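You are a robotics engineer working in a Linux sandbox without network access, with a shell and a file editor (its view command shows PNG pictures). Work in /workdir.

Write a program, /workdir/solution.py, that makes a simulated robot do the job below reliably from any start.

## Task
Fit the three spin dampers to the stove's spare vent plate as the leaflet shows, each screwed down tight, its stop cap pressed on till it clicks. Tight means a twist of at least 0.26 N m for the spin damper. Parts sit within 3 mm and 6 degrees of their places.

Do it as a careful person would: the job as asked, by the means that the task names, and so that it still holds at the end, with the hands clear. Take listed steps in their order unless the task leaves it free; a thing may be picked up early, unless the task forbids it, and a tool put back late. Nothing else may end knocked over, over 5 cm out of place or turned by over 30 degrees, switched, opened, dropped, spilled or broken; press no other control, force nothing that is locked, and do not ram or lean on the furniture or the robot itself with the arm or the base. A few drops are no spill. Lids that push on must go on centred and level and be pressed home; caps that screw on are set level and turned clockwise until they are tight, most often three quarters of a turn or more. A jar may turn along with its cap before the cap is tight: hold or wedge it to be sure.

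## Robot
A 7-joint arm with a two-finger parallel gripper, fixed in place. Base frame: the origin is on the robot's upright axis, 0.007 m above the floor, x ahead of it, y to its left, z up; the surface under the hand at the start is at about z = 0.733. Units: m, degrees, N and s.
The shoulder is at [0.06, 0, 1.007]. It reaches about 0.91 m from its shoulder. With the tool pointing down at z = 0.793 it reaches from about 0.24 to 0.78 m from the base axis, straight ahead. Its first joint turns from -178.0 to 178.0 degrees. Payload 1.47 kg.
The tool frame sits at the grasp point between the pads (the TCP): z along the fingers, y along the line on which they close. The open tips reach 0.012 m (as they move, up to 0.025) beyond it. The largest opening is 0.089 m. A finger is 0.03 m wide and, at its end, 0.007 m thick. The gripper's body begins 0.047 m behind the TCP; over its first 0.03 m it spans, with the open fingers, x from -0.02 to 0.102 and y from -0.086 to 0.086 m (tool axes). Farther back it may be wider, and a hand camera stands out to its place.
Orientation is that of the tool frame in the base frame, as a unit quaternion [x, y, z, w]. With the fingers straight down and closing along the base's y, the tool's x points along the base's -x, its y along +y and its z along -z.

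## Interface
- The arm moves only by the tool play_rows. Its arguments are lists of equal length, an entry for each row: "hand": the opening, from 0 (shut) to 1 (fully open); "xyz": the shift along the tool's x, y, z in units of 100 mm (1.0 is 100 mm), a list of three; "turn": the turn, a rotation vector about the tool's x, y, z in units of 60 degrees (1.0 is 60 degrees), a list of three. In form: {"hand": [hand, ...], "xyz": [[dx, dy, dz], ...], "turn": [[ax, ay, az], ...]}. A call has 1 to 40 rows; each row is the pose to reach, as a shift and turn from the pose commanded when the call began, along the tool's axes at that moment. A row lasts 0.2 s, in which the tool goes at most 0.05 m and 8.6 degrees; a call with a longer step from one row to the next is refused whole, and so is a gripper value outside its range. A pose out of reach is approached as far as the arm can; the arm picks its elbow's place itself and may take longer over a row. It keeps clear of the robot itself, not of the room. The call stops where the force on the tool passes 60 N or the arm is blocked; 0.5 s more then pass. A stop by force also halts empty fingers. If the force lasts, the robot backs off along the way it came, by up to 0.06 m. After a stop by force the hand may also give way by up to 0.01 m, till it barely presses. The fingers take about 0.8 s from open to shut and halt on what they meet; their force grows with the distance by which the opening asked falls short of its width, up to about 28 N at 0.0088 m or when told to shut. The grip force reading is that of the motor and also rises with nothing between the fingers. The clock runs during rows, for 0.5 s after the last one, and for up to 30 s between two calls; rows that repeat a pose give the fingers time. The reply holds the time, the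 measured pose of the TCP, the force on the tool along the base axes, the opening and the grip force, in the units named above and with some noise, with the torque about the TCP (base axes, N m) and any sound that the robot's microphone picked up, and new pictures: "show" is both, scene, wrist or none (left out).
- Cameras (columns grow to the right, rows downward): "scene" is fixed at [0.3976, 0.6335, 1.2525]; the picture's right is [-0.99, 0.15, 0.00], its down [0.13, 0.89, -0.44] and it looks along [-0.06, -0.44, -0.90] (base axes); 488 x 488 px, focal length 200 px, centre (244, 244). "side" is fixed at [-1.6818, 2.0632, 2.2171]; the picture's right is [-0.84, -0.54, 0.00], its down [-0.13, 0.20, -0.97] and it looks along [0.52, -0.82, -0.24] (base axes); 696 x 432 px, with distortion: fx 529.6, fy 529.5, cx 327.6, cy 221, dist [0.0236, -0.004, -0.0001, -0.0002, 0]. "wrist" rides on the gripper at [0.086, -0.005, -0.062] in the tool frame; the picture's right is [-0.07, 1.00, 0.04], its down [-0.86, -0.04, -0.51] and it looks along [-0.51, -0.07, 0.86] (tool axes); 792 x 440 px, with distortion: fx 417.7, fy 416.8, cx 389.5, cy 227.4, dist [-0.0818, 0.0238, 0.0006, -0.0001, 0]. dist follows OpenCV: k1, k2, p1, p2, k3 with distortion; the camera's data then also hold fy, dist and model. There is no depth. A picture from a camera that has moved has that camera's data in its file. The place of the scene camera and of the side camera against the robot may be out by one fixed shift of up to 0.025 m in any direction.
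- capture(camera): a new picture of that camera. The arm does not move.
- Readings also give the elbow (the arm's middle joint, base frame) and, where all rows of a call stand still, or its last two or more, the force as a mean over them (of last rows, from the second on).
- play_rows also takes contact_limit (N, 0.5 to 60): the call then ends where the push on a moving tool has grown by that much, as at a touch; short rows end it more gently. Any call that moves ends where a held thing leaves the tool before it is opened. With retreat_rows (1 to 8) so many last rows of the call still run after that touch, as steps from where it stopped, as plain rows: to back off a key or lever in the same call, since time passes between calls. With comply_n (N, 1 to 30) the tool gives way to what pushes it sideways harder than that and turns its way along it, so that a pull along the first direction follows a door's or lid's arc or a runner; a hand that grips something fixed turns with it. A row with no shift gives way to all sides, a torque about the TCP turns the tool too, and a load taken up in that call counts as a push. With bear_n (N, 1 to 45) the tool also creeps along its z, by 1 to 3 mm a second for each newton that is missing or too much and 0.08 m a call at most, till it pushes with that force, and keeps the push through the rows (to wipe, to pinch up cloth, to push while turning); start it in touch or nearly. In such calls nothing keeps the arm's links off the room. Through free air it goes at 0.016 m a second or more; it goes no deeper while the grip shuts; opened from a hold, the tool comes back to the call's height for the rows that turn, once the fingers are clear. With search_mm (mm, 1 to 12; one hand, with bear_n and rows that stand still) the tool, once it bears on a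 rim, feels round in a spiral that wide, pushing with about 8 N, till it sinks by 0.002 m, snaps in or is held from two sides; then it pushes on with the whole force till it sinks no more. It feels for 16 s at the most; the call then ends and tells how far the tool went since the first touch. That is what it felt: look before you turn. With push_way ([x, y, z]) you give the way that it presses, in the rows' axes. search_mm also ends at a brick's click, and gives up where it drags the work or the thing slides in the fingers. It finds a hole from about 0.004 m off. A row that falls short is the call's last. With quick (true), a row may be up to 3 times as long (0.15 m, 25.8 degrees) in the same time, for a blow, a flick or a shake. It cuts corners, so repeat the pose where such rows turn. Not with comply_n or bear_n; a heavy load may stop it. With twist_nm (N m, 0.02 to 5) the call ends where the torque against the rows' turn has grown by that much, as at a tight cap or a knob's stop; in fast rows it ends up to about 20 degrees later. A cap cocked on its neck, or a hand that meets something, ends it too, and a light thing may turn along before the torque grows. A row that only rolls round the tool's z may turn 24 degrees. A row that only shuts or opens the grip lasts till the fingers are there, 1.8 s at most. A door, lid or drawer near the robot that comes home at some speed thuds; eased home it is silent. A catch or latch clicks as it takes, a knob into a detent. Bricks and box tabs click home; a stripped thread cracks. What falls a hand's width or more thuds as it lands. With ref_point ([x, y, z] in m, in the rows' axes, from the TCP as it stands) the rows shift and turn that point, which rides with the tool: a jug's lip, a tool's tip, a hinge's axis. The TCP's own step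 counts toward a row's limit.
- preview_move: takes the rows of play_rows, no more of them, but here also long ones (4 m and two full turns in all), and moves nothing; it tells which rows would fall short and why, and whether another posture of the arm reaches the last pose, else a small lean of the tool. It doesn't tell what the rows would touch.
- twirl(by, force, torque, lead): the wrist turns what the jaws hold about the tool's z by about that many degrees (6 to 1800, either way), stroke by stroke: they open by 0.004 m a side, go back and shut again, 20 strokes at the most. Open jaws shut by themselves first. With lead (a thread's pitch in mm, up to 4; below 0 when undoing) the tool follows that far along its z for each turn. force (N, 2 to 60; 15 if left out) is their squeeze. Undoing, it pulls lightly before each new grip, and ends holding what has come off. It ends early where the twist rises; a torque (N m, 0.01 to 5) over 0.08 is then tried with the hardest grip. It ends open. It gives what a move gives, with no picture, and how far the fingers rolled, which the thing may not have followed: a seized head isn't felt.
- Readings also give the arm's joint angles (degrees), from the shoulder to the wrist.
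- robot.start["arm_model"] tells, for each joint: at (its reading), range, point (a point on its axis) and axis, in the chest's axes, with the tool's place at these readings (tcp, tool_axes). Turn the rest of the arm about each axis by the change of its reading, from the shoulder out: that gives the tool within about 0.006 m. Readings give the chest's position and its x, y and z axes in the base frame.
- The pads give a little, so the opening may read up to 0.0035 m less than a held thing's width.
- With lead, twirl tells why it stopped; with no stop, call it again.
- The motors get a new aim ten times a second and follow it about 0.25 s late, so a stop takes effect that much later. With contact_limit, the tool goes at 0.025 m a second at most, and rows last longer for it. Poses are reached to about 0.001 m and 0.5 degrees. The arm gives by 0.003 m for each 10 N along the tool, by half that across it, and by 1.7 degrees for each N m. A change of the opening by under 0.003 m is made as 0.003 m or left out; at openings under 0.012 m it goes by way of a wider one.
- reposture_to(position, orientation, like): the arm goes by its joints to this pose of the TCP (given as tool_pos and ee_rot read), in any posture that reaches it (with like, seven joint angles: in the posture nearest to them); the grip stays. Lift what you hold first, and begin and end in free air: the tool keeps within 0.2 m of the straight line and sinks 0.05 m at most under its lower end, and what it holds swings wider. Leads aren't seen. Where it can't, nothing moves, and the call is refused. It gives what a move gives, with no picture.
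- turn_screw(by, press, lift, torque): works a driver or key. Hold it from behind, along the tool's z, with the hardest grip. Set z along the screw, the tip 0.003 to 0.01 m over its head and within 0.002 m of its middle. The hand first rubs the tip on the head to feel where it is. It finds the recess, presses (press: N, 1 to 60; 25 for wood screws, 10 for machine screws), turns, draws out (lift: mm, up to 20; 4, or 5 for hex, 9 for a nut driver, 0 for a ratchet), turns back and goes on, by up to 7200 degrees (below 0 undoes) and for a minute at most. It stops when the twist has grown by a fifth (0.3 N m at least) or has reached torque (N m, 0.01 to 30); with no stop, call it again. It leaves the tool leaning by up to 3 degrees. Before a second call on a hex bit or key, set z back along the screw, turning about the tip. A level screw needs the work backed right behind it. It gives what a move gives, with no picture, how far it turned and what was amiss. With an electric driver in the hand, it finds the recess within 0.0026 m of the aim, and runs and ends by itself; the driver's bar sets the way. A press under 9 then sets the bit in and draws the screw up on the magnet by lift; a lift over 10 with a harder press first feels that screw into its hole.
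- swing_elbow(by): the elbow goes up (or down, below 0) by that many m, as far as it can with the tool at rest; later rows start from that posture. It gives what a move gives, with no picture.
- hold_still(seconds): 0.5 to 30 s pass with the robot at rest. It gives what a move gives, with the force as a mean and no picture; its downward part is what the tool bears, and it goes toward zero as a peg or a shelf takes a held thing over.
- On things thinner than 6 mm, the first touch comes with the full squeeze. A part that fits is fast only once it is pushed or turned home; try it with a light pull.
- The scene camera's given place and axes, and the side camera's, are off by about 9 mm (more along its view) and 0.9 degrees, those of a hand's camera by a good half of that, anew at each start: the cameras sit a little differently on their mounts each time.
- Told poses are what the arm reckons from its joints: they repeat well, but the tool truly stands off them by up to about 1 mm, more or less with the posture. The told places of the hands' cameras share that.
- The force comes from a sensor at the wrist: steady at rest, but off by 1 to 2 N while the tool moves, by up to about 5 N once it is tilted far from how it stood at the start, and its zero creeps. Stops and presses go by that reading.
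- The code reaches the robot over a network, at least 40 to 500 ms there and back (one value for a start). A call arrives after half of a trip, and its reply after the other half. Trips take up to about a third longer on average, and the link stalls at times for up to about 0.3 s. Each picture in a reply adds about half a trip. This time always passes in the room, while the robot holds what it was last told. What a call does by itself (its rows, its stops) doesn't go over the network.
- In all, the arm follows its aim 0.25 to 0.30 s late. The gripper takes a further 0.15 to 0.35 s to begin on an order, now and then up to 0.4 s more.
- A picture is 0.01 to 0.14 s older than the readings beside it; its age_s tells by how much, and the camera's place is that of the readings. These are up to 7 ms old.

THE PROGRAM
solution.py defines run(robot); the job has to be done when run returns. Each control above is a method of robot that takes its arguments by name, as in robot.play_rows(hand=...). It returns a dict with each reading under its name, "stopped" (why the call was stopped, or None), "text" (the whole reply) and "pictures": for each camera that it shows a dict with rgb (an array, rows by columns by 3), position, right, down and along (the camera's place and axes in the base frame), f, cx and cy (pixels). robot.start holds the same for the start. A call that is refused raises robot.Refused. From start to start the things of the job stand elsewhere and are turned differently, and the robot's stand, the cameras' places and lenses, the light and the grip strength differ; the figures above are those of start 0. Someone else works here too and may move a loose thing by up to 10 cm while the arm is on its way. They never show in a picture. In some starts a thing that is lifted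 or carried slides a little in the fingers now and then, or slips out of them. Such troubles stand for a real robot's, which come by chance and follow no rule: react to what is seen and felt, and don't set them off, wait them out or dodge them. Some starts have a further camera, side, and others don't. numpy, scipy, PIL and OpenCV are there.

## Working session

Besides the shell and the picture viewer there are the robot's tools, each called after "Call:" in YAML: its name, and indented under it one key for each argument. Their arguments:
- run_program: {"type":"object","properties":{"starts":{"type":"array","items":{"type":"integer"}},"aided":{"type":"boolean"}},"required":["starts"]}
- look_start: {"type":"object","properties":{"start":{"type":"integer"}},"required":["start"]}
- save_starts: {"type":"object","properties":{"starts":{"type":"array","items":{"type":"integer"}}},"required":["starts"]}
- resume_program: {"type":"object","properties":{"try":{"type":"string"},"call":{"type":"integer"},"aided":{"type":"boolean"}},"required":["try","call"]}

Start 0 reads:
time_s: 0.0
tool_pos: [0.233, 0.3851, 1.0052]
ee_rot: [0.002, 1.0, 0.002, 0.001]
wrist_force: [0.0, 0.0, 0.0]
ft_torque: [0.0, 0.0, 0.0]
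width: 0.0887
gripper_force: 0.0
joint angles: [65.5, -10.5, 0.3, 121.9, 0.1, 68.4, -114.0]
elbow: [0.0592, -0.001, 1.3049]
chest position: [-0.0, -0.0, 1.007]
chest axes: [[1.0, -0.0001, 0.0], [0.0001, 1.0, 0.0], [0.0, 0.0, 1.0]]
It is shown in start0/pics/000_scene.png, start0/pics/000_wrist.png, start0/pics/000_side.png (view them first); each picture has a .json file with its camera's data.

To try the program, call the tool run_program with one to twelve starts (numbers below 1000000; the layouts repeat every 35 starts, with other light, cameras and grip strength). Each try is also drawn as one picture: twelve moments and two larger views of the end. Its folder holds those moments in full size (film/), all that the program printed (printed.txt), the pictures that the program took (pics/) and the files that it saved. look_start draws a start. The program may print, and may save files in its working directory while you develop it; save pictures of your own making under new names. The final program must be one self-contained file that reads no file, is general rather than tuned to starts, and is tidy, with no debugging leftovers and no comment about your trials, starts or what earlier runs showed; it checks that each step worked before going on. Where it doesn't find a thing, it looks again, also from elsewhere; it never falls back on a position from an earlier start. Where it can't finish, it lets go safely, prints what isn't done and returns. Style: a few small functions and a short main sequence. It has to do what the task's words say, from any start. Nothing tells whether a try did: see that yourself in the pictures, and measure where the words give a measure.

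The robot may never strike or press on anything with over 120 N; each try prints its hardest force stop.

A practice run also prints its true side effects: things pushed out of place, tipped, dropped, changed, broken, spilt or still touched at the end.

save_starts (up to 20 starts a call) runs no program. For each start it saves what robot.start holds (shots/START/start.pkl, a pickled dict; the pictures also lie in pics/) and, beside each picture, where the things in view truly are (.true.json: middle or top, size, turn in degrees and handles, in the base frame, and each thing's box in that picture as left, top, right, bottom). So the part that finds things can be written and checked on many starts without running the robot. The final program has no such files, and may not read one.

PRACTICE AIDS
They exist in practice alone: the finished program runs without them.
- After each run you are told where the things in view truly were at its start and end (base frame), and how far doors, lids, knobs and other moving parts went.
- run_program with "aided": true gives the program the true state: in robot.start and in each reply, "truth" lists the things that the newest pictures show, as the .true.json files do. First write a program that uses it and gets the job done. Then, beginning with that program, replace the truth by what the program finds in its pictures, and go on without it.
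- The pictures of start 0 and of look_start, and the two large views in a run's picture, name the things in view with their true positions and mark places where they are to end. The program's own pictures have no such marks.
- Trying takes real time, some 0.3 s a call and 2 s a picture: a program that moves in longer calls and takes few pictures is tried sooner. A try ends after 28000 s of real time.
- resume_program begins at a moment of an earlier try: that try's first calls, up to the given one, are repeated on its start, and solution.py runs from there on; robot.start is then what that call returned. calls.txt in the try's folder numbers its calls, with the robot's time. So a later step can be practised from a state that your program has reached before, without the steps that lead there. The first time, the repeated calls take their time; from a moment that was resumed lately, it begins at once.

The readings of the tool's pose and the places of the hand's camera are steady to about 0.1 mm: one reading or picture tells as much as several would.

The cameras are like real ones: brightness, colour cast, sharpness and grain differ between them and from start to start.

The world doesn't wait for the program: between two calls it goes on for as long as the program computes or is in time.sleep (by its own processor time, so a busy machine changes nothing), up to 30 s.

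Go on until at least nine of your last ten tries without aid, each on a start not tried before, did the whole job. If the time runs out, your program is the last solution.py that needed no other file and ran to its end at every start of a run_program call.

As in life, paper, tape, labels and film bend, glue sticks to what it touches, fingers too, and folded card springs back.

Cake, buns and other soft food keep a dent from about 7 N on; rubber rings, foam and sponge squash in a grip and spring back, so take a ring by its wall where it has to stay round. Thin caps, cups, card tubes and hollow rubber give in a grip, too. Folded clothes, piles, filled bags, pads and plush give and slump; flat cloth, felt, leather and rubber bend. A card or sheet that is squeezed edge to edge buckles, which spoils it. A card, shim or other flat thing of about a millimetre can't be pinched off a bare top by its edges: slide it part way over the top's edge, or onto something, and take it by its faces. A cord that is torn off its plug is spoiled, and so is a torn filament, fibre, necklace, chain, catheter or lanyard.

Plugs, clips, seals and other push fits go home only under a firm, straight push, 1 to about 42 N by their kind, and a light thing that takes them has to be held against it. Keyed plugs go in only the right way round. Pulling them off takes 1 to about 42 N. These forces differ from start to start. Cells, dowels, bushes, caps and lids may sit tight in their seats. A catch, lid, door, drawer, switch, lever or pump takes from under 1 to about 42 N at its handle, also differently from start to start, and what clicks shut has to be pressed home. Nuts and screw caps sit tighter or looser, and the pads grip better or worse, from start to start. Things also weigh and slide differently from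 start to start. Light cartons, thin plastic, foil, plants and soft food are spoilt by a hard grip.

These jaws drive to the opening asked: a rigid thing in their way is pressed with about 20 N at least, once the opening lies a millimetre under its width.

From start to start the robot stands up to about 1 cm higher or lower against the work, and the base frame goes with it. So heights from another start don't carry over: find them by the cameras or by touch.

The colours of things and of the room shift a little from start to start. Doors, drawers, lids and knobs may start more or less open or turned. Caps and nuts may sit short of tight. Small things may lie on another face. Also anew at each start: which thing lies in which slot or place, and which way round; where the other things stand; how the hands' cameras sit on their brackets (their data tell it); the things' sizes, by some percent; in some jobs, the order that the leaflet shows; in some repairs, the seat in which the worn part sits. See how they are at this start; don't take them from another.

```bash
cd /workdir; ls -laR . | head -50; cat start0/pics/*.json
```

```text
.:
total 16
drwxr-xr-x  4 agent agent 4096 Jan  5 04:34 .
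drwxr-xr-x 22 root  root  4096 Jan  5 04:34 ..
drwxr-xr-x  2 agent agent 4096 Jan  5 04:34 pics
drwxr-xr-x  3 agent agent 4096 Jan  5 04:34 start0

./pics:
total 8
drwxr-xr-x 2 agent agent 4096 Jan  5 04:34 .
drwxr-xr-x 4 agent agent 4096 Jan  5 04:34 ..

./start0:
total 12
drwxr-xr-x 3 agent agent 4096 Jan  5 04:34 .
drwxr-xr-x 4 agent agent 4096 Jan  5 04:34 ..
drwxr-xr-x 2 agent agent 4096 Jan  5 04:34 pics

./start0/pics:
total 1176
drwxr-xr-x 2 agent agent   4096 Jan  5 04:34 .
drwxr-xr-x 3 agent agent   4096 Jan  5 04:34 ..
-rw-r--r-- 1 agent agent    198 Jan  1  1970 000_scene.json
-rw-r--r-- 1 agent agent 343409 Jan  1  1970 000_scene.png
-rw-r--r-- 1 agent agent    277 Jan  1  1970 000_side.json
-rw-r--r-- 1 agent agent 404277 Jan  1  1970 000_side.png
-rw-r--r-- 1 agent agent    274 Jan  1  1970 000_wrist.json
-rw-r--r-- 1 agent agent 430237 Jan  1  1970 000_wrist.png
{"position": [0.3976, 0.6335, 1.2525], "right": [-0.9894, 0.1452, 0.0], "down": [0.1302, 0.8873, -0.4424], "along": [-0.0642, -0.4377, -0.8968], "f": 199.6, "cx": 244.0, "cy": 244.0, "age_s": 0.043}{"position": [-1.6818, 2.0632, 2.2171], "right": [-0.843, -0.5379, 0.0], "down": [-0.1301, 0.2038, -0.9703], "along": [0.5219, -0.818, -0.2418], "f": 529.6, "cx": 327.6, "cy": 221.0, "fy": 529.5, "dist": [0.0236, -0.004, -0.0001, -0.0002, 0], "model": "radial", "age_s": 0.023}{"position": [0.1469, 0.38, 1.0673], "right": [0.0692, 0.997, -0.0355], "down": [0.8552, -0.041, 0.5167], "along": [0.5137, -0.066, -0.8555], "f": 417.7, "cx": 389.5, "cy": 227.4, "fy": 416.8, "dist": [-0.0818, 0.0238, 0.0006, -0.0001, 0], "model": "radial", "age_s": 0.016}
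```

View /workdir/start0/pics/000_scene.png

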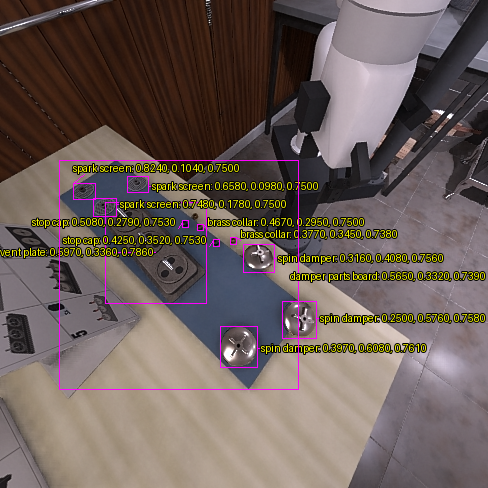

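View /workdir/start0/pics/000_wrist.png

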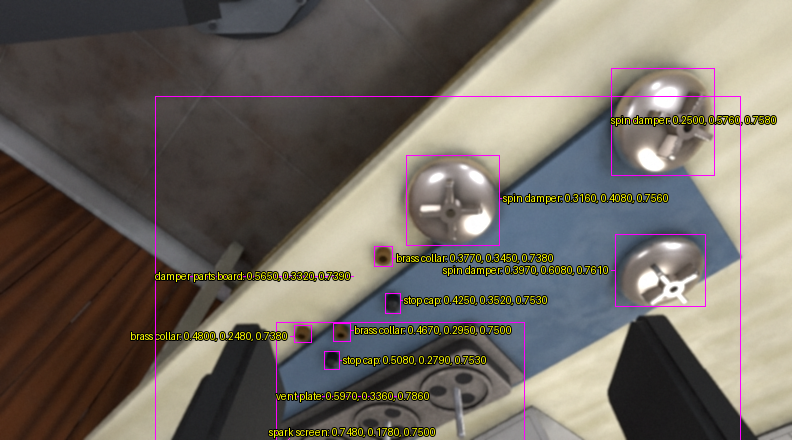

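View /workdir/start0/pics/000_side.png

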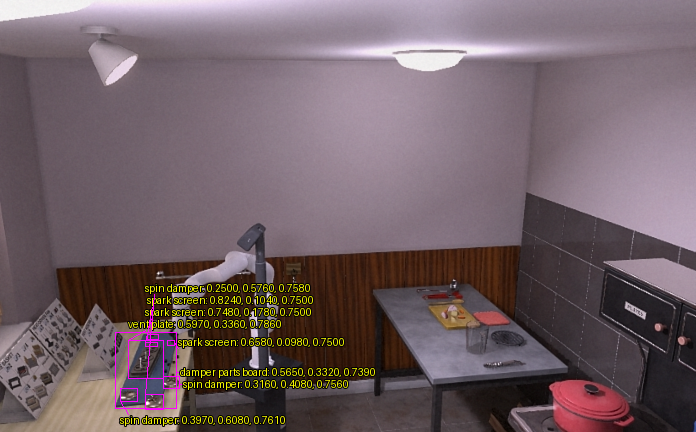

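Call:
save_starts:
  starts: [0,1,2,3,4,5,6,7,8,9,10,11,12,13,14,15,16,17,18,19]

```text
shots/0: start.pkl, pics/000_scene.true.json, pics/000_wrist.true.json, pics/000_side.true.json
shots/1: start.pkl, pics/000_scene.true.json, pics/000_wrist.true.json, pics/000_side.true.json
shots/2: start.pkl, pics/000_scene.true.json, pics/000_wrist.true.json, pics/000_side.true.json
shots/3: start.pkl, pics/000_scene.true.json, pics/000_wrist.true.json, pics/000_side.true.json
shots/4: start.pkl, pics/000_scene.true.json, pics/000_wrist.true.json, pics/000_side.true.json
shots/5: start.pkl, pics/000_scene.true.json, pics/000_wrist.true.json, pics/000_side.true.json
shots/6: start.pkl, pics/000_scene.true.json, pics/000_wrist.true.json, pics/000_side.true.json
shots/7: start.pkl, pics/000_scene.true.json, pics/000_wrist.true.json, pics/000_side.true.json
shots/8: start.pkl, pics/000_scene.true.json, pics/000_wrist.true.json
shots/9: start.pkl, pics/000_scene.true.json, pics/000_wrist.true.json, pics/000_side.true.json
shots/10: start.pkl, pics/000_scene.true.json, pics/000_wrist.true.json, pics/000_side.true.json
shots/11: start.pkl, pics/000_scene.true.json, pics/000_wrist.true.json
shots/12: start.pkl, pics/000_scene.true.json, pics/000_wrist.true.json, pics/000_side.true.json
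shots/13: start.pkl, pics/000_scene.true.json, pics/000_wrist.true.json, pics/000_side.true.json
shots/14: start.pkl, pics/000_scene.true.json, pics/000_wrist.true.json
shots/15: start.pkl, pics/000_scene.true.json, pics/000_wrist.true.json, pics/000_side.true.json
shots/16: start.pkl, pics/000_scene.true.json, pics/000_wrist.true.json, pics/000_side.true.json
shots/17: start.pkl, pics/000_scene.true.json, pics/000_wrist.true.json, pics/000_side.true.json
shots/18: start.pkl, pics/000_scene.true.json, pics/000_wrist.true.json, pics/000_side.true.json
shots/19: start.pkl, pics/000_scene.true.json, pics/000_wrist.true.json, pics/000_side.true.json
```

```bash
cd /workdir; ls -R shots | head -40; cat shots/0/pics/*.true.json; nproc; free -g; python3 -c "import cv2, scipy, numpy; print(cv2.__version__, scipy.__version__, numpy.__version__)"; pip list 2>/dev/null
```

```text
shots:
0
1
10
11
12
13
14
15
16
17
18
19
2
3
4
5
6
7
8
9

shots/0:
pics
start.pkl

shots/0/pics:
000_scene.json
000_scene.png
000_scene.true.json
000_side.json
000_side.png
000_side.true.json
000_wrist.json
000_wrist.png
000_wrist.true.json

shots/1:
pics
start.pkl
{"time_s": 0.0, "things": [{"name": "vent plate", "centre": [0.597, 0.336, 0.786], "size": [0.324, 0.114, 0.082], "yaw": -53.0, "tilt": 0, "foot_top_z": [0.745, 0.827], "box": [105, 202, 206, 303]}, {"name": "spark screen", "centre": [0.658, 0.098, 0.75], "size": [0.065, 0.065, 0.01], "yaw": 48.0, "tilt": 0, "foot_top_z": [0.745, 0.755], "box": [127, 176, 148, 192]}, {"name": "brass collar", "centre": [0.377, 0.345, 0.738], "size": [0.016, 0.016, 0.01], "yaw": -140.0, "tilt": 0, "foot_top_z": [0.733, 0.743], "box": [230, 237, 236, 244]}, {"name": "spark screen", "centre": [0.748, 0.178, 0.75], "size": [0.065, 0.065, 0.01], "yaw": -86.0, "tilt":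 0, "foot_top_z": [0.745, 0.755], "box": [93, 198, 116, 216]}, {"name": "brass collar", "centre": [0.48, 0.248, 0.738], "size": [0.016, 0.016, 0.01], "yaw": -16.0, "tilt": 0, "foot_top_z": [0.733, 0.743]}, {"name": "spark screen", "centre": [0.824, 0.104, 0.75], "size": [0.065, 0.065, 0.01], "yaw": -117.0, "tilt": 0, "foot_top_z": [0.745, 0.755], "box": [73, 183, 95, 199]}, {"name": "brass collar", "centre": [0.467, 0.295, 0.75], "size": [0.016, 0.016, 0.01], "yaw": -114.0, "tilt": 0, "foot_top_z": [0.745, 0.754], "box": [197, 224, 203, 230]}, {"name": "spin damper", "centre": [0.316, 0.408, 0.756], "size": [0.08, 0.08, 0.031], "yaw": 94.0, "tilt": 10, "foot_top_z": [0.73, 0.781], "box": [243, 244, 274, 272]}, {"name": "stop cap", "centre": [0.425, 0.352, 0.753], "size": [0.015, 0.015, 0.016], "yaw": 51.0, "tilt": 0, "foot_top_z": [0.745, 0.761], "box": [213, 239, 219, 246]}, {"name": "spin damper", "centre": [0.397, 0.608, 0.761], "size": [0.08, 0.08, 0.031], "yaw": -135.0, "tilt": 0, "foot_top_z": [0.745, 0.776], "box": [220, 326, 257, 367]}, {"name": "stop cap", "centre": [0.508, 0.279, 0.753], "size": [0.015, 0.015, 0.016], "yaw": -124.0, "tilt": 0, "foot_top_z": [0.745, 0.761], "box": [182, 220, 188, 227]}, {"name": "spin damper", "centre": [0.25, 0.576, 0.758], "size": [0.08, 0.08, 0.031], "yaw": 66.0, "tilt": 14, "foot_top_z": [0.731, 0.785], "box": [282, 301, 316, 338]}, {"name": "damper parts board", "centre": [0.565, 0.332, 0.739], "size": [0.771, 0.213, 0.012], "yaw": -48.0, "tilt": 0, "foot_top_z": [0.733, 0.745], "box": [59, 160, 298, 389]}]}{"time_s": 0.0, "things": [{"name": "vent plate", "centre": [0.597, 0.336, 0.786], "size": [0.324, 0.114, 0.082], "yaw": -53.0, "tilt": 0, "foot_top_z": [0.745, 0.827], "box": [128, 340, 163, 378]}, {"name": "spark screen",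 "centre": [0.658, 0.098, 0.75], "size": [0.065, 0.065, 0.01], "yaw": 48.0, "tilt": 0, "foot_top_z": [0.745, 0.755], "box": [167, 340, 174, 345]}, {"name": "brass collar", "centre": [0.377, 0.345, 0.738], "size": [0.016, 0.016, 0.01], "yaw": -140.0, "tilt": 0, "foot_top_z": [0.733, 0.743]}, {"name": "spark screen", "centre": [0.748, 0.178, 0.75], "size": [0.065, 0.065, 0.01], "yaw": -86.0, "tilt": 0, "foot_top_z": [0.745, 0.755], "box": [145, 342, 157, 346]}, {"name": "brass collar", "centre": [0.48, 0.248, 0.738], "size": [0.016, 0.016, 0.01], "yaw": -16.0, "tilt": 0, "foot_top_z": [0.733, 0.743]}, {"name": "spark screen", "centre": [0.824, 0.104, 0.75], "size": [0.065, 0.065, 0.01], "yaw": -117.0, "tilt": 0, "foot_top_z": [0.745, 0.755], "box": [147, 334, 158, 339]}, {"name": "brass collar", "centre": [0.467, 0.295, 0.75], "size": [0.016, 0.016, 0.01], "yaw": -114.0, "tilt": 0, "foot_top_z": [0.745, 0.754]}, {"name": "spin damper", "centre": [0.316, 0.408, 0.756], "size": [0.08, 0.08, 0.031], "yaw": 94.0, "tilt": 10, "foot_top_z": [0.73, 0.781], "box": [163, 376, 179, 388]}, {"name": "stop cap", "centre": [0.425, 0.352, 0.753], "size": [0.015, 0.015, 0.016], "yaw": 51.0, "tilt": 0, "foot_top_z": [0.745, 0.761]}, {"name": "spin damper", "centre": [0.397, 0.608, 0.761], "size": [0.08, 0.08, 0.031], "yaw": -135.0, "tilt": 0, "foot_top_z": [0.745, 0.776], "box": [120, 388, 137, 401]}, {"name": "stop cap", "centre": [0.508, 0.279, 0.753], "size": [0.015, 0.015, 0.016], "yaw": -124.0, "tilt": 0, "foot_top_z": [0.745, 0.761]}, {"name": "spin damper", "centre": [0.25, 0.576, 0.758], "size": [0.08, 0.08, 0.031], "yaw": 66.0, "tilt": 14, "foot_top_z": [0.731, 0.785], "box": [145, 394, 163, 409]}, {"name": "damper parts board", "centre": [0.565, 0.332, 0.739], "size": [0.771, 0.213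, 0.012], "yaw": -48.0, "tilt": 0, "foot_top_z": [0.733, 0.745], "box": [115, 332, 176, 408]}]}{"time_s": 0.0, "things": [{"name": "vent plate", "centre": [0.597, 0.336, 0.786], "size": [0.324, 0.114, 0.082], "yaw": -53.0, "tilt": 0, "foot_top_z": [0.745, 0.827], "box": [276, 322, 524, 466]}, {"name": "spark screen", "centre": [0.658, 0.098, 0.75], "size": [0.065, 0.065, 0.01], "yaw": 48.0, "tilt": 0, "foot_top_z": [0.745, 0.755]}, {"name": "brass collar", "centre": [0.377, 0.345, 0.738], "size": [0.016, 0.016, 0.01], "yaw": -140.0, "tilt": 0, "foot_top_z": [0.733, 0.743], "box": [374, 246, 392, 266]}, {"name": "spark screen", "centre": [0.748, 0.178, 0.75], "size": [0.065, 0.065, 0.01], "yaw": -86.0, "tilt": 0, "foot_top_z": [0.745, 0.755], "box": [269, 454, 309, 466]}, {"name": "brass collar", "centre": [0.48, 0.248, 0.738], "size": [0.016, 0.016, 0.01], "yaw": -16.0, "tilt": 0, "foot_top_z": [0.733, 0.743], "box": [294, 325, 311, 342]}, {"name": "spark screen", "centre": [0.824, 0.104, 0.75], "size": [0.065, 0.065, 0.01], "yaw": -117.0, "tilt": 0, "foot_top_z": [0.745, 0.755]}, {"name": "brass collar", "centre": [0.467, 0.295, 0.75], "size": [0.016, 0.016, 0.01], "yaw": -114.0, "tilt": 0, "foot_top_z": [0.745, 0.754], "box": [333, 323, 350, 341]}, {"name": "spin damper", "centre": [0.316, 0.408, 0.756], "size": [0.08, 0.08, 0.031], "yaw": 94.0, "tilt": 10, "foot_top_z": [0.73, 0.781], "box": [406, 155, 499, 245]}, {"name": "stop cap", "centre": [0.425, 0.352, 0.753], "size": [0.015, 0.015, 0.016], "yaw": 51.0, "tilt": 0, "foot_top_z": [0.745, 0.761], "box": [385, 293, 400, 313]}, {"name": "spin damper", "centre": [0.397, 0.608, 0.761], "size": [0.08, 0.08, 0.031], "yaw": -135.0, "tilt": 0, "foot_top_z": [0.745, 0.776], "box": [615, 234, 705, 306]}, {"name": "stop cap",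 "centre": [0.508, 0.279, 0.753], "size": [0.015, 0.015, 0.016], "yaw": -124.0, "tilt": 0, "foot_top_z": [0.745, 0.761], "box": [324, 351, 339, 369]}, {"name": "spin damper", "centre": [0.25, 0.576, 0.758], "size": [0.08, 0.08, 0.031], "yaw": 66.0, "tilt": 14, "foot_top_z": [0.731, 0.785], "box": [611, 68, 714, 175]}, {"name": "damper parts board", "centre": [0.565, 0.332, 0.739], "size": [0.771, 0.213, 0.012], "yaw": -48.0, "tilt": 0, "foot_top_z": [0.733, 0.745], "box": [155, 96, 740, 462]}]}2
               total        used        free      shared  buff/cache   available
Mem:               3           0           3           0           0           3
Swap:              0           0           0
4.12.0 1.16.1 2.3.5
```

Call:
save_starts:
  starts: [20,21,22,23,24,25,26,27,28,29,30,31,32,33,34,35,36,70]

```text
shots/20: start.pkl, pics/000_scene.true.json, pics/000_wrist.true.json, pics/000_side.true.json
shots/21: start.pkl, pics/000_scene.true.json, pics/000_wrist.true.json, pics/000_side.true.json
shots/22: start.pkl, pics/000_scene.true.json, pics/000_wrist.true.json, pics/000_side.true.json
shots/23: start.pkl, pics/000_scene.true.json, pics/000_wrist.true.json, pics/000_side.true.json
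shots/24: start.pkl, pics/000_scene.true.json, pics/000_wrist.true.json, pics/000_side.true.json
shots/25: start.pkl, pics/000_scene.true.json, pics/000_wrist.true.json, pics/000_side.true.json
shots/26: start.pkl, pics/000_scene.true.json, pics/000_wrist.true.json, pics/000_side.true.json
shots/27: start.pkl, pics/000_scene.true.json, pics/000_wrist.true.json, pics/000_side.true.json
shots/28: start.pkl, pics/000_scene.true.json, pics/000_wrist.true.json, pics/000_side.true.json
shots/29: start.pkl, pics/000_scene.true.json, pics/000_wrist.true.json, pics/000_side.true.json
shots/30: start.pkl, pics/000_scene.true.json, pics/000_wrist.true.json, pics/000_side.true.json
shots/31: start.pkl, pics/000_scene.true.json, pics/000_wrist.true.json
shots/32: start.pkl, pics/000_scene.true.json, pics/000_wrist.true.json, pics/000_side.true.json
shots/33: start.pkl, pics/000_scene.true.json, pics/000_wrist.true.json, pics/000_side.true.json
shots/34: start.pkl, pics/000_scene.true.json, pics/000_wrist.true.json, pics/000_side.true.json
shots/35: start.pkl, pics/000_scene.true.json, pics/000_wrist.true.json, pics/000_side.true.json
shots/36: start.pkl, pics/000_scene.true.json, pics/000_wrist.true.json, pics/000_side.true.json
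shots/70: start.pkl, pics/000_scene.true.json, pics/000_wrist.true.json
```

```bash
cd /workdir; cat > ls_truth.py <<'E'
import json,glob,sys,pickle
import numpy as np
def truth(s):
    out={}
    for f in glob.glob(f'shots/{s}/pics/*.true.json'):
        for t in json.load(open(f))['things']:
            out[(t['name'],tuple(t['centre']))]=t
    return sorted(out.values(),key=lambda t:t['name'])
if __name__=='__main__':
  for s in sys.argv[1:]:
    st=pickle.load(open(f'shots/{s}/start.pkl','rb'))
    print('==',s,st['tool_pos'],st['ee_rot'],st['pictures']['scene']['position'],st['pictures']['scene']['f'],st['pictures']['scene']['rgb'].shape,st['pictures']['wrist']['f'],st['pictures']['wrist']['rgb'].shape)
    for t in truth(s):
        print('  ',t['name'],t['centre'],t['size'],t['yaw'],t['tilt'],t['foot_top_z'],'r=%.2f'%np.hypot(*t['centre'][:2]))
E
python3 ls_truth.py 1 2 3 35; python3 -c "
import pickle
s=pickle.load(open('shots/0/start.pkl','rb'))
for k,v in s.items():
    if k!='pictures': print(k,v)
print({k:v for k,v in s['pictures']['wrist'].items() if k!='rgb'})
"
```

```text
== 1 [0.1107, 0.3603, 0.9958] [-0.001, 1.0, 0.0, 0.0] [-2.9373  1.0214  1.918 ] 529.2 (488, 488, 3) 360.0 (440, 792, 3)
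   brass collar [0.31, 0.441, 0.751] [0.016, 0.016, 0.01] 24.0 0 [0.747, 0.756] r=0.54
   brass collar [0.423, 0.29, 0.751] [0.016, 0.016, 0.01] -18.0 0 [0.747, 0.756] r=0.51
   brass collar [0.446, 0.253, 0.751] [0.016, 0.016, 0.01] 142.0 0 [0.747, 0.756] r=0.51
   damper parts board [0.466, 0.354, 0.741] [0.771, 0.228, 0.011] -49.0 0 [0.735, 0.747] r=0.59
   spark screen [0.583, 0.146, 0.752] [0.066, 0.066, 0.011] -101.0 0 [0.747, 0.757] r=0.60
   spark screen [0.657, 0.226, 0.752] [0.066, 0.066, 0.011] 159.0 0 [0.747, 0.757] r=0.69
   spin damper [0.174, 0.485, 0.759] [0.081, 0.081, 0.032] -180.0 12 [0.732, 0.786] r=0.52
   spin damper [0.345, 0.566, 0.763] [0.081, 0.081, 0.032] -105.0 0 [0.747, 0.779] r=0.66
   spin damper [0.277, 0.65, 0.763] [0.081, 0.081, 0.032] -34.0 0 [0.747, 0.779] r=0.71
   stop cap [0.373, 0.376, 0.755] [0.016, 0.016, 0.016] 104.0 0 [0.747, 0.763] r=0.53
   stop cap [0.288, 0.316, 0.743] [0.016, 0.016, 0.016] -48.0 90 [0.732, 0.754] r=0.43
   vent plate [0.484, 0.387, 0.788] [0.33, 0.116, 0.083] -58.0 0 [0.747, 0.83] r=0.62
== 2 [0.3974, 0.3562, 1.0363] [0.0, 1.0, 0.0, 0.0] [-1.8173  2.1371  2.1853] 489.4 (488, 488, 3) 348.8 (440, 792, 3)
   brass collar [0.35, 0.39, 0.744] [0.018, 0.018, 0.011] -10.0 0 [0.738, 0.749] r=0.52
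   brass collar [0.438, 0.364, 0.755] [0.018, 0.018, 0.011] 57.0 0 [0.75, 0.76] r=0.57
   damper leaflet [0.714, 0.604, 0.871] [0.42, 0.193, 0.265] -51.0 0 [0.738, 1.004] r=0.94
   damper parts board [0.488, 0.415, 0.744] [0.741, 0.215, 0.011] -48.0 0 [0.738, 0.75] r=0.64
   spark screen [0.626, 0.107, 0.756] [0.073, 0.073, 0.012] 106.0 0 [0.75, 0.761] r=0.64
   spark screen [0.673, 0.269, 0.756] [0.073, 0.073, 0.012] -110.0 0 [0.75, 0.761] r=0.72
   spark screen [0.746, 0.155, 0.756] [0.073, 0.073, 0.012] 15.0 0 [0.75, 0.761] r=0.76
   spin damper [0.207, 0.527, 0.763] [0.09, 0.09, 0.035] 36.0 9 [0.738, 0.789] r=0.57
   spin damper [0.366, 0.611, 0.767] [0.09, 0.09, 0.035] 118.0 0 [0.75, 0.785] r=0.71
   spin damper [0.271, 0.684, 0.767] [0.09, 0.09, 0.035] 132.0 0 [0.75, 0.785] r=0.74
   stop cap [0.394, 0.372, 0.759] [0.017, 0.017, 0.018] -173.0 0 [0.75, 0.768] r=0.54
   stop cap [0.462, 0.299, 0.759] [0.017, 0.017, 0.018] 45.0 0 [0.75, 0.768] r=0.55
   stop cap [0.409, 0.309, 0.747] [0.017, 0.017, 0.018] 62.0 0 [0.738, 0.757] r=0.51
   vent plate [0.516, 0.44, 0.796] [0.365, 0.129, 0.092] -48.0 0 [0.75, 0.842] r=0.68
== 3 [0.2822, 0.2911, 1.0013] [0.0, 1.0, 0.0, 0.0] [0.3984 0.6357 1.4106] 207.6 (488, 488, 3) 369.0 (440, 792, 3)
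   brass collar [0.401, 0.335, 0.737] [0.016, 0.016, 0.01] -129.0 0 [0.733, 0.742] r=0.52
   brass collar [0.316, 0.496, 0.749] [0.016, 0.016, 0.01] -57.0 0 [0.744, 0.753] r=0.59
   brass collar [0.39, 0.373, 0.749] [0.016, 0.016, 0.01] 60.0 0 [0.744, 0.753] r=0.54
   damper parts board [0.4, 0.507, 0.738] [0.76, 0.227, 0.011] -40.0 0 [0.733, 0.744] r=0.65
   spark screen [0.556, 0.278, 0.749] [0.065, 0.065, 0.011] -87.0 0 [0.744, 0.754] r=0.62
   spark screen [0.662, 0.395, 0.749] [0.065, 0.065, 0.011] -141.0 0 [0.744, 0.754] r=0.77
   spark screen [0.676, 0.289, 0.749] [0.065, 0.065, 0.011] -118.0 0 [0.744, 0.754] r=0.74
   spin damper [0.172, 0.606, 0.76] [0.08, 0.08, 0.032] 159.0 0 [0.744, 0.775] r=0.63
   spin damper [0.15, 0.816, 0.757] [0.08, 0.08, 0.032] 84.0 14 [0.729, 0.786] r=0.83
   spin damper [0.081, 0.683, 0.76] [0.08, 0.08, 0.032] 76.0 0 [0.744, 0.775] r=0.69
   stop cap [0.325, 0.377, 0.74] [0.015, 0.015, 0.016] 52.0 90 [0.731, 0.749] r=0.50
   stop cap [0.269, 0.512, 0.752] [0.015, 0.015, 0.016] -8.0 0 [0.744, 0.76] r=0.58
   stop cap [0.476, 0.372, 0.752] [0.015, 0.015, 0.016] -52.0 0 [0.744, 0.76] r=0.60
   vent plate [0.412, 0.546, 0.785] [0.325, 0.115, 0.082] -38.0 0 [0.744, 0.826] r=0.68
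== 35 [0.4978, -0.0185, 1.031] [0.001, 1.0, -0.001, 0.0] [-3.0501  1.2717  2.1718] 577.1 (488, 488, 3) 429.3 (440, 792, 3)
   brass collar [0.377, 0.345, 0.738] [0.016, 0.016, 0.01] -140.0 0 [0.733, 0.743] r=0.51
   brass collar [0.48, 0.248, 0.738] [0.016, 0.016, 0.01] -16.0 0 [0.733, 0.743] r=0.54
   brass collar [0.467, 0.295, 0.75] [0.016, 0.016, 0.01] -114.0 0 [0.745, 0.754] r=0.55
   spark screen [0.658, 0.098, 0.75] [0.065, 0.065, 0.01] 48.0 0 [0.745, 0.755] r=0.67
   spark screen [0.748, 0.178, 0.75] [0.065, 0.065, 0.01] -86.0 0 [0.745, 0.755] r=0.77
   spark screen [0.824, 0.104, 0.75] [0.065, 0.065, 0.01] -117.0 0 [0.745, 0.755] r=0.83
   spin damper [0.317, 0.408, 0.756] [0.08, 0.08, 0.031] 96.0 10 [0.73, 0.781] r=0.52
   spin damper [0.397, 0.608, 0.761] [0.08, 0.08, 0.031] -135.0 0 [0.745, 0.776] r=0.73
   spin damper [0.25, 0.575, 0.758] [0.08, 0.08, 0.031] 66.0 14 [0.731, 0.785] r=0.63
   stop cap [0.425, 0.352, 0.753] [0.015, 0.015, 0.016] 51.0 0 [0.745, 0.761] r=0.55
   stop cap [0.508, 0.279, 0.753] [0.015, 0.015, 0.016] -124.0 0 [0.745, 0.761] r=0.58
   stop cap [0.508, 0.195, 0.741] [0.015, 0.015, 0.016] 12.0 0 [0.733, 0.749] r=0.54
   vent plate [0.597, 0.336, 0.786] [0.324, 0.114, 0.082] -53.0 0 [0.745, 0.827] r=0.69
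stopped None
text time_s: 0.0
tool_pos: [0.233, 0.3851, 1.0052]
ee_rot: [0.002, 1.0, 0.002, 0.001]
wrist_force: [0.0, 0.0, 0.0]
ft_torque: [0.0, 0.0, 0.0]
width: 0.0887
gripper_force: 0.0
joint angles: [65.5, -10.5, 0.3, 121.9, 0.1, 68.4, -114.0]
elbow: [0.0592, -0.001, 1.3049]
chest position: [-0.0, -0.0, 1.007]
chest axes: [[1.0, -0.0001, 0.0], [0.0001, 1.0, 0.0], [0.0, 0.0, 1.0]]
time_s 0.0
tool_pos [0.233, 0.3851, 1.0052]
ee_rot [0.002, 1.0, 0.002, 0.001]
wrist_force [0.0, 0.0, 0.0]
ft_torque [0.0, 0.0, 0.0]
width 0.0887
gripper_force 0.0
joint angles [65.5, -10.5, 0.3, 121.9, 0.1, 68.4, -114.0]
elbow [0.0592, -0.001, 1.3049]
chest position [-0.0, -0.0, 1.007]
chest axes [[1.0, -0.0001, 0.0], [0.0001, 1.0, 0.0], [0.0, 0.0, 1.0]]
arm_model {'at': [65.51, -10.48, 0.26, 121.91, 0.08, 68.36, -114.03], 'range': [[-175.0, 175.0], [-116.0, 118.0], [-175.0, 175.0], [-3.0, 181.0], [-175.0, 175.0], [-95.0, 178.0], [-175.0, 175.0]], 'point': [[0.06, 0.0, 0.0], [0.06, 0.0, 0.0], [0.0379, -0.0485, 0.2881], [0.0591, -0.0014, 0.2977], [0.2016, 0.3151, 0.2447], [0.2016, 0.3151, 0.2447], [0.233, 0.3847, 0.148]], 'axis': [[0.0, 0.0, 1.0], [-0.91, 0.4146, 0.0], [-0.0754, -0.1656, 0.9833], [-0.9118, 0.4105, -0.0008], [0.3824, 0.8487, -0.3653], [-0.9116, 0.411, 0.0005], [0.0011, 0.0037, -1.0]], 'slides': [False, False, False, False, False, False, False], 'tcp': [0.2332, 0.3853, -0.0018], 'tool_axes': [[-1.0, 0.0042, -0.0011], [0.0042, 1.0, 0.0037], [0.0011, 0.0037, -1.0]]}
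{'position': array([0.1469, 0.38  , 1.0673]), 'right': array([ 0.0692,  0.997 , -0.0355]), 'down': array([ 0.8552, -0.041 ,  0.5167]), 'along': array([ 0.5137, -0.066 , -0.8555]), 'f': 417.7, 'cx': 389.5, 'cy': 227.4, 'fy': 416.8, 'dist': array([-0.0818,  0.0238,  0.0006, -0.0001,  0.    ]), 'model': 'radial', 'age_s': 0.016}
```

```bash
cd /workdir; cat > summ.py <<'E'
from ls_truth import *
for s in list(range(37))+[70]:
    st=pickle.load(open(f'shots/{s}/start.pkl','rb'))
    T=truth(s)
    pl=[t for t in T if t['name']=='vent plate']
    lf=[t for t in T if 'leaflet' in t['name']]
    bd=[t for t in T if 'board' in t['name']]
    names={}
    for t in T: names.setdefault(t['name'],[]).append(t['tilt'])
    print(s,np.round(st['tool_pos'],2),'cam',np.round(st['pictures']['scene']['position'],1),int(st['pictures']['scene']['f']),'wf',int(st['pictures']['wrist']['f']))
    print('    plate',[(t['centre'],t['yaw'],t['size'][0]) for t in pl],'leaf',[(t['centre'],t['yaw']) for t in lf],'bd',[(t['size'],t['foot_top_z']) for t in bd])
    print('    ',{k:v for k,v in names.items() if k not in('vent plate','damper parts board','damper leaflet')},'rmax %.2f rmin %.2f'%(max([np.hypot(*t['centre'][:2]) for t in T if t['name'] in('spin damper','spark screen','stop cap','brass collar')]+[0]),min([np.hypot(*t['centre'][:2]) for t in T]+[9])))
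E
python3 summ.py; python3 -c "
from PIL import Image
for cam,w,h,n in (('scene',325,325,6),('wrist',396,220,5)):
    im=Image.new('RGB',(w*n,h*((35+n-1)//n)))
    for s in range(35):
        im.paste(Image.open(f'shots/{s}/pics/000_{cam}.png').resize((w,h)),(w*(s%n),h*(s//n)))
    im.save(f'pics/all_{cam}.png')
"
```

```text
0 [0.23 0.39 1.01] cam [0.4 0.6 1.3] 199 wf 417
    plate [([0.597, 0.336, 0.786], -53.0, 0.324)] leaf [] bd [([0.771, 0.213, 0.012], [0.733, 0.745])]
     {'brass collar': [0, 0, 0], 'spark screen': [0, 0, 0], 'spin damper': [10, 0, 14], 'stop cap': [0, 0]} rmax 0.83 rmin 0.51
1 [0.11 0.36 1.  ] cam [-2.9  1.   1.9] 529 wf 360
    plate [([0.484, 0.387, 0.788], -58.0, 0.33)] leaf [] bd [([0.771, 0.228, 0.011], [0.735, 0.747])]
     {'brass collar': [0, 0, 0], 'spark screen': [0, 0], 'spin damper': [12, 0, 0], 'stop cap': [0, 90]} rmax 0.71 rmin 0.43
2 [0.4  0.36 1.04] cam [-1.8  2.1  2.2] 489 wf 348
    plate [([0.516, 0.44, 0.796], -48.0, 0.365)] leaf [([0.714, 0.604, 0.871], -51.0)] bd [([0.741, 0.215, 0.011], [0.738, 0.75])]
     {'brass collar': [0, 0], 'spark screen': [0, 0, 0], 'spin damper': [9, 0, 0], 'stop cap': [0, 0, 0]} rmax 0.76 rmin 0.51
3 [0.28 0.29 1.  ] cam [0.4 0.6 1.4] 207 wf 369
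    plate [([0.412, 0.546, 0.785], -38.0, 0.325)] leaf [] bd [([0.76, 0.227, 0.011], [0.733, 0.744])]
     {'brass collar': [0, 0, 0], 'spark screen': [0, 0, 0], 'spin damper': [0, 14, 0], 'stop cap': [90, 0, 0]} rmax 0.83 rmin 0.50
4 [0.4  0.24 1.06] cam [-3.7  1.   2.1] 650 wf 325
    plate [([0.38, 0.486, 0.8], -39.0, 0.354)] leaf [] bd [([0.734, 0.224, 0.012], [0.743, 0.755])]
     {'brass collar': [0, 0], 'spark screen': [0, 0, 0], 'spin damper': [0, 0, 10], 'stop cap': [0, 0]} rmax 0.72 rmin 0.48
5 [0.42 0.2  1.05] cam [-3.5  1.5  2.2] 648 wf 392
    plate [([0.481, 0.458, 0.803], -50.0, 0.329)] leaf [] bd [([0.745, 0.221, 0.011], [0.75, 0.761])]
     {'brass collar': [47, 0], 'spark screen': [0, 0, 0], 'spin damper': [11, 0, 0], 'stop cap': [0, 0, 0]} rmax 0.76 rmin 0.50
6 [0.38 0.02 1.07] cam [-3.2  1.4  2. ] 612 wf 373
    plate [([0.549, 0.401, 0.792], -60.0, 0.331)] leaf [] bd []
     {'brass collar': [0, 0], 'spark screen': [0, 0, 0], 'spin damper': [0, 0, 0], 'stop cap': [0, 0, 0]} rmax 0.75 rmin 0.52
7 [0.16 0.42 1.14] cam [-2.9  0.8  2. ] 533 wf 401
    plate [([0.597, 0.414, 0.806], -50.0, 0.365)] leaf [] bd []
     {'brass collar': [0, 0, 0], 'spark screen': [0, 0, 0], 'spin damper': [0, 0, 0], 'stop cap': [0, 0, 0]} rmax 0.83 rmin 0.53
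8 [ 0.51 -0.01  1.  ] cam [0.1 0.5 1.3] 163 wf 343
    plate [([0.472, 0.477, 0.796], -49.0, 0.321)] leaf [] bd []
     {'brass collar': [0], 'spark screen': [21, 16, 0], 'spin damper': [0, 0, 11], 'stop cap': [0, 88]} rmax 0.78 rmin 0.47
9 [0.28 0.35 1.08] cam [-3.3  1.   1.9] 611 wf 382
    plate [([0.466, 0.448, 0.785], -50.0, 0.324)] leaf [] bd [([0.725, 0.214, 0.012], [0.732, 0.744])]
     {'brass collar': [0, 0, 0], 'spark screen': [0, 0, 0], 'spin damper': [0, 0, 12], 'stop cap': [0, 180, 0]} rmax 0.75 rmin 0.49
10 [0.01 0.49 1.06] cam [0.2 0.6 1.4] 226 wf 358
    plate [([0.474, 0.534, 0.795], -45.0, 0.362)] leaf [] bd []
     {'brass collar': [0, 0, 0], 'spark screen': [0, 0, 0], 'spin damper': [0, 0, 0], 'stop cap': [0, 0, 0]} rmax 0.79 rmin 0.57
11 [ 0.39 -0.05  1.05] cam [0.1 0.5 1.4] 204 wf 389
    plate [([0.509, 0.363, 0.807], -44.0, 0.365)] leaf [] bd []
     {'brass collar': [0, 0, 0], 'spark screen': [0, 0, 0], 'spin damper': [9, 0, 0], 'stop cap': [0, 0, 0]} rmax 0.78 rmin 0.42
12 [0.2  0.36 1.1 ] cam [-2.9  1.2  2.1] 508 wf 363
    plate [([0.407, 0.425, 0.803], -59.0, 0.346)] leaf [] bd [([0.777, 0.216, 0.012], [0.748, 0.76])]
     {'brass collar': [0, 0, 0], 'spark screen': [0, 0, 0], 'spin damper': [11, 0, 13], 'stop cap': [0, 0, 180]} rmax 0.68 rmin 0.43
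13 [0.25 0.28 1.08] cam [-3.2  0.3  2.2] 579 wf 404
    plate [([0.312, 0.479, 0.798], -39.0, 0.333)] leaf [] bd [([0.734, 0.221, 0.012], [0.744, 0.756])]
     {'brass collar': [0, 0], 'spark screen': [0, 0, 0], 'spin damper': [13, 0, 0], 'stop cap': [0, 0, 0]} rmax 0.66 rmin 0.40
14 [0.36 0.11 1.09] cam [0.1 0.5 1.4] 171 wf 420
    plate [([0.417, 0.388, 0.789], -39.0, 0.341)] leaf [] bd [([0.732, 0.215, 0.012], [0.734, 0.746])]
     {'brass collar': [0, 0], 'spark screen': [14, 0, 19], 'spin damper': [0, 0, 12], 'stop cap': [0, 0, 0]} rmax 0.70 rmin 0.43
15 [0.03 0.41 1.04] cam [-3.   0.8  2.3] 580 wf 354
    plate [([0.397, 0.433, 0.796], -43.0, 0.332)] leaf [] bd []
     {'brass collar': [0, 90, 0], 'spark screen': [14, 0, 0], 'spin damper': [0, 0, 0], 'stop cap': [0, 0, 0]} rmax 0.69 rmin 0.44
16 [0.31 0.39 1.06] cam [-3.   0.9  2.2] 574 wf 415
    plate [([0.507, 0.486, 0.805], -49.0, 0.357)] leaf [] bd [([0.776, 0.217, 0.011], [0.748, 0.759])]
     {'brass collar': [0, 0, 0], 'spark screen': [0, 0, 0], 'spin damper': [10, 0, 11], 'stop cap': [0, 0, 180]} rmax 0.79 rmin 0.52
17 [ 0.37 -0.02  1.09] cam [-2.   1.9  2.2] 521 wf 333
    plate [([0.517, 0.331, 0.789], -50.0, 0.33)] leaf [] bd []
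     {'brass collar': [0, 0, 0], 'spark screen': [0, 17, 0], 'spin damper': [13, 0, 10], 'stop cap': [0, 88, 0]} rmax 0.78 rmin 0.44
18 [ 0.43 -0.16  1.1 ] cam [-2.5  2.   2.2] 655 wf 438
    plate [([0.59, 0.291, 0.801], -58.0, 0.337)] leaf [] bd []
     {'brass collar': [0], 'spark screen': [0, 0, 0], 'spin damper': [12, 0, 0], 'stop cap': [88, 0, 0]} rmax 0.85 rmin 0.49
19 [0.15 0.35 1.11] cam [-2.9  1.   2.1] 386 wf 324
    plate [([0.531, 0.374, 0.791], -47.0, 0.347)] leaf [] bd []
     {'brass collar': [0, 0, 0], 'spark screen': [11, 0, 0], 'spin damper': [0, 0, 0], 'stop cap': [0, 0, 0]} rmax 0.80 rmin 0.51
20 [ 0.39 -0.02  1.1 ] cam [-3.2  0.9  2.1] 584 wf 375
    plate [([0.571, 0.456, 0.793], -42.0, 0.357)] leaf [] bd []
     {'brass collar': [0, 0], 'spark screen': [0, 0, 0], 'spin damper': [0, 0, 0], 'stop cap': [0, 0, 0]} rmax 0.84 rmin 0.58
21 [0.42 0.22 1.06] cam [-2.1  2.1  2.2] 522 wf 409
    plate [([0.456, 0.455, 0.791], -49.0, 0.346)] leaf [] bd [([0.737, 0.222, 0.012], [0.735, 0.747])]
     {'brass collar': [0], 'spark screen': [0, 0, 0], 'spin damper': [0, 0, 0], 'stop cap': [0, 0, 0]} rmax 0.73 rmin 0.50
22 [ 0.39 -0.02  1.11] cam [-2.6  1.3  2.2] 569 wf 384
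    plate [([0.481, 0.378, 0.803], -41.0, 0.359)] leaf [] bd []
     {'brass collar': [90, 0], 'spark screen': [0, 0, 0], 'spin damper': [12, 0, 0], 'stop cap': [0, 0, 0]} rmax 0.76 rmin 0.46
23 [0.04 0.47 1.05] cam [-2.9  1.1  1.9] 428 wf 440
    plate [([0.381, 0.431, 0.789], -41.0, 0.351)] leaf [] bd []
     {'brass collar': [0, 0, 0], 'spark screen': [0, 0, 0], 'spin damper': [0, 0, 9], 'stop cap': [0, 0]} rmax 0.65 rmin 0.41
24 [0.17 0.37 1.06] cam [-2.9  1.7  2.1] 520 wf 381
    plate [([0.546, 0.382, 0.789], -52.0, 0.343)] leaf [] bd []
     {'brass collar': [0, 0, 0], 'spark screen': [0, 0, 0], 'spin damper': [0, 0, 0], 'stop cap': [0, 0, 0]} rmax 0.78 rmin 0.52
25 [0.39 0.33 1.1 ] cam [-2.9  0.8  2.3] 670 wf 386
    plate [([0.405, 0.526, 0.796], -39.0, 0.357)] leaf [] bd [([0.778, 0.214, 0.012], [0.739, 0.751])]
     {'brass collar': [0, 0], 'spark screen': [10, 0, 0], 'spin damper': [10, 0, 0], 'stop cap': [0, 0, 0]} rmax 0.73 rmin 0.52
26 [ 0.41 -0.18  1.08] cam [-1.2  2.9  1.9] 524 wf 445
    plate [([0.624, -0.077, 0.788], -95.0, 0.367)] leaf [] bd [([0.739, 0.217, 0.012], [0.73, 0.742])]
     {'brass collar': [0, 0, 0], 'spark screen': [0, 0, 0], 'spin damper': [0, 0, 0], 'stop cap': [0, 0, 0]} rmax 0.75 rmin 0.48
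27 [0.17 0.41 1.07] cam [-2.1  1.8  2.2] 526 wf 447
    plate [([0.557, 0.415, 0.79], -46.0, 0.331)] leaf [] bd []
     {'brass collar': [0, 0, 0], 'spark screen': [0, 0, 0], 'spin damper': [0, 0, 0], 'stop cap': [0, 0, 0]} rmax 0.78 rmin 0.53
28 [0.46 0.03 0.99] cam [-2.7  1.1  2.3] 597 wf 373
    plate [([0.477, 0.346, 0.786], -40.0, 0.326)] leaf [] bd [([0.729, 0.228, 0.011], [0.733, 0.745])]
     {'brass collar': [0, 0], 'spark screen': [0, 0, 13], 'spin damper': [0, 0, 12], 'stop cap': [0, 0]} rmax 0.68 rmin 0.43
29 [0.45 0.08 1.13] cam [-2.6  2.   2.2] 581 wf 408
    plate [([0.439, 0.556, 0.804], -40.0, 0.362)] leaf [] bd []
     {'spark screen': [0, 0, 0], 'spin damper': [10, 0, 10], 'stop cap': [0, 0, 0]} rmax 0.79 rmin 0.56
30 [0.44 0.06 1.06] cam [-2.9  0.9  2. ] 439 wf 388
    plate [([0.389, 0.509, 0.794], -33.0, 0.366)] leaf [] bd []
     {'brass collar': [0], 'spark screen': [0, 0, 0], 'spin damper': [0, 0, 0], 'stop cap': [0, 0]} rmax 0.73 rmin 0.48
31 [0.39 0.22 1.08] cam [0.1 0.5 1.4] 207 wf 421
    plate [([0.443, 0.48, 0.783], -49.0, 0.319)] leaf [] bd [([0.744, 0.223, 0.012], [0.731, 0.743])]
     {'spark screen': [0, 0, 0], 'spin damper': [0, 0, 0], 'stop cap': [0, 0]} rmax 0.79 rmin 0.52
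32 [0.47 0.25 1.09] cam [0.1 0.6 1.3] 201 wf 383
    plate [([0.576, 0.358, 0.791], -51.0, 0.334)] leaf [] bd [([0.746, 0.224, 0.012], [0.737, 0.749])]
     {'brass collar': [0, 0, 0], 'spark screen': [0, 0, 0], 'spin damper': [0, 0, 11], 'stop cap': [0, 0, 0]} rmax 0.76 rmin 0.52
33 [0.37 0.13 1.11] cam [-3.2  2.1  2.1] 569 wf 381
    plate [([0.45, 0.385, 0.806], -51.0, 0.356)] leaf [] bd [([0.741, 0.22, 0.011], [0.749, 0.761])]
     {'brass collar': [0], 'spark screen': [0, 0, 0], 'spin damper': [0, 0, 8], 'stop cap': [0, 135, 0]} rmax 0.71 rmin 0.41
34 [0.46 0.27 1.08] cam [-3.3  1.   2.1] 624 wf 377
    plate [([0.424, 0.368, 0.794], -48.0, 0.363)] leaf [([0.561, 0.584, 0.869], -47.0)] bd [([0.731, 0.228, 0.012], [0.736, 0.748])]
     {'brass collar': [0], 'spark screen': [16, 0, 0], 'spin damper': [0, 0, 0], 'stop cap': [0, 0]} rmax 0.71 rmin 0.45
35 [ 0.5  -0.02  1.03] cam [-3.1  1.3  2.2] 577 wf 429
    plate [([0.597, 0.336, 0.786], -53.0, 0.324)] leaf [] bd []
     {'brass collar': [0, 0, 0], 'spark screen': [0, 0, 0], 'spin damper': [10, 0, 14], 'stop cap': [0, 0, 0]} rmax 0.83 rmin 0.51
36 [0.47 0.09 1.04] cam [-1.9  2.   2.3] 497 wf 362
    plate [([0.484, 0.387, 0.788], -58.0, 0.33)] leaf [] bd [([0.771, 0.228, 0.011], [0.735, 0.747])]
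     {'brass collar': [0, 0], 'spark screen': [0, 0, 0], 'spin damper': [11, 0, 0], 'stop cap': [0, 0]} rmax 0.71 rmin 0.51
70 [0.26 0.4  1.05] cam [0.4 0.6 1.3] 190 wf 387
    plate [([0.597, 0.336, 0.786], -53.0, 0.324)] leaf [] bd [([0.771, 0.213, 0.012], [0.733, 0.745])]
     {'brass collar': [0, 0, 0], 'spark screen': [0, 0, 0], 'spin damper': [11, 0, 14], 'stop cap': [0, 0, 0]} rmax 0.83 rmin 0.51
```

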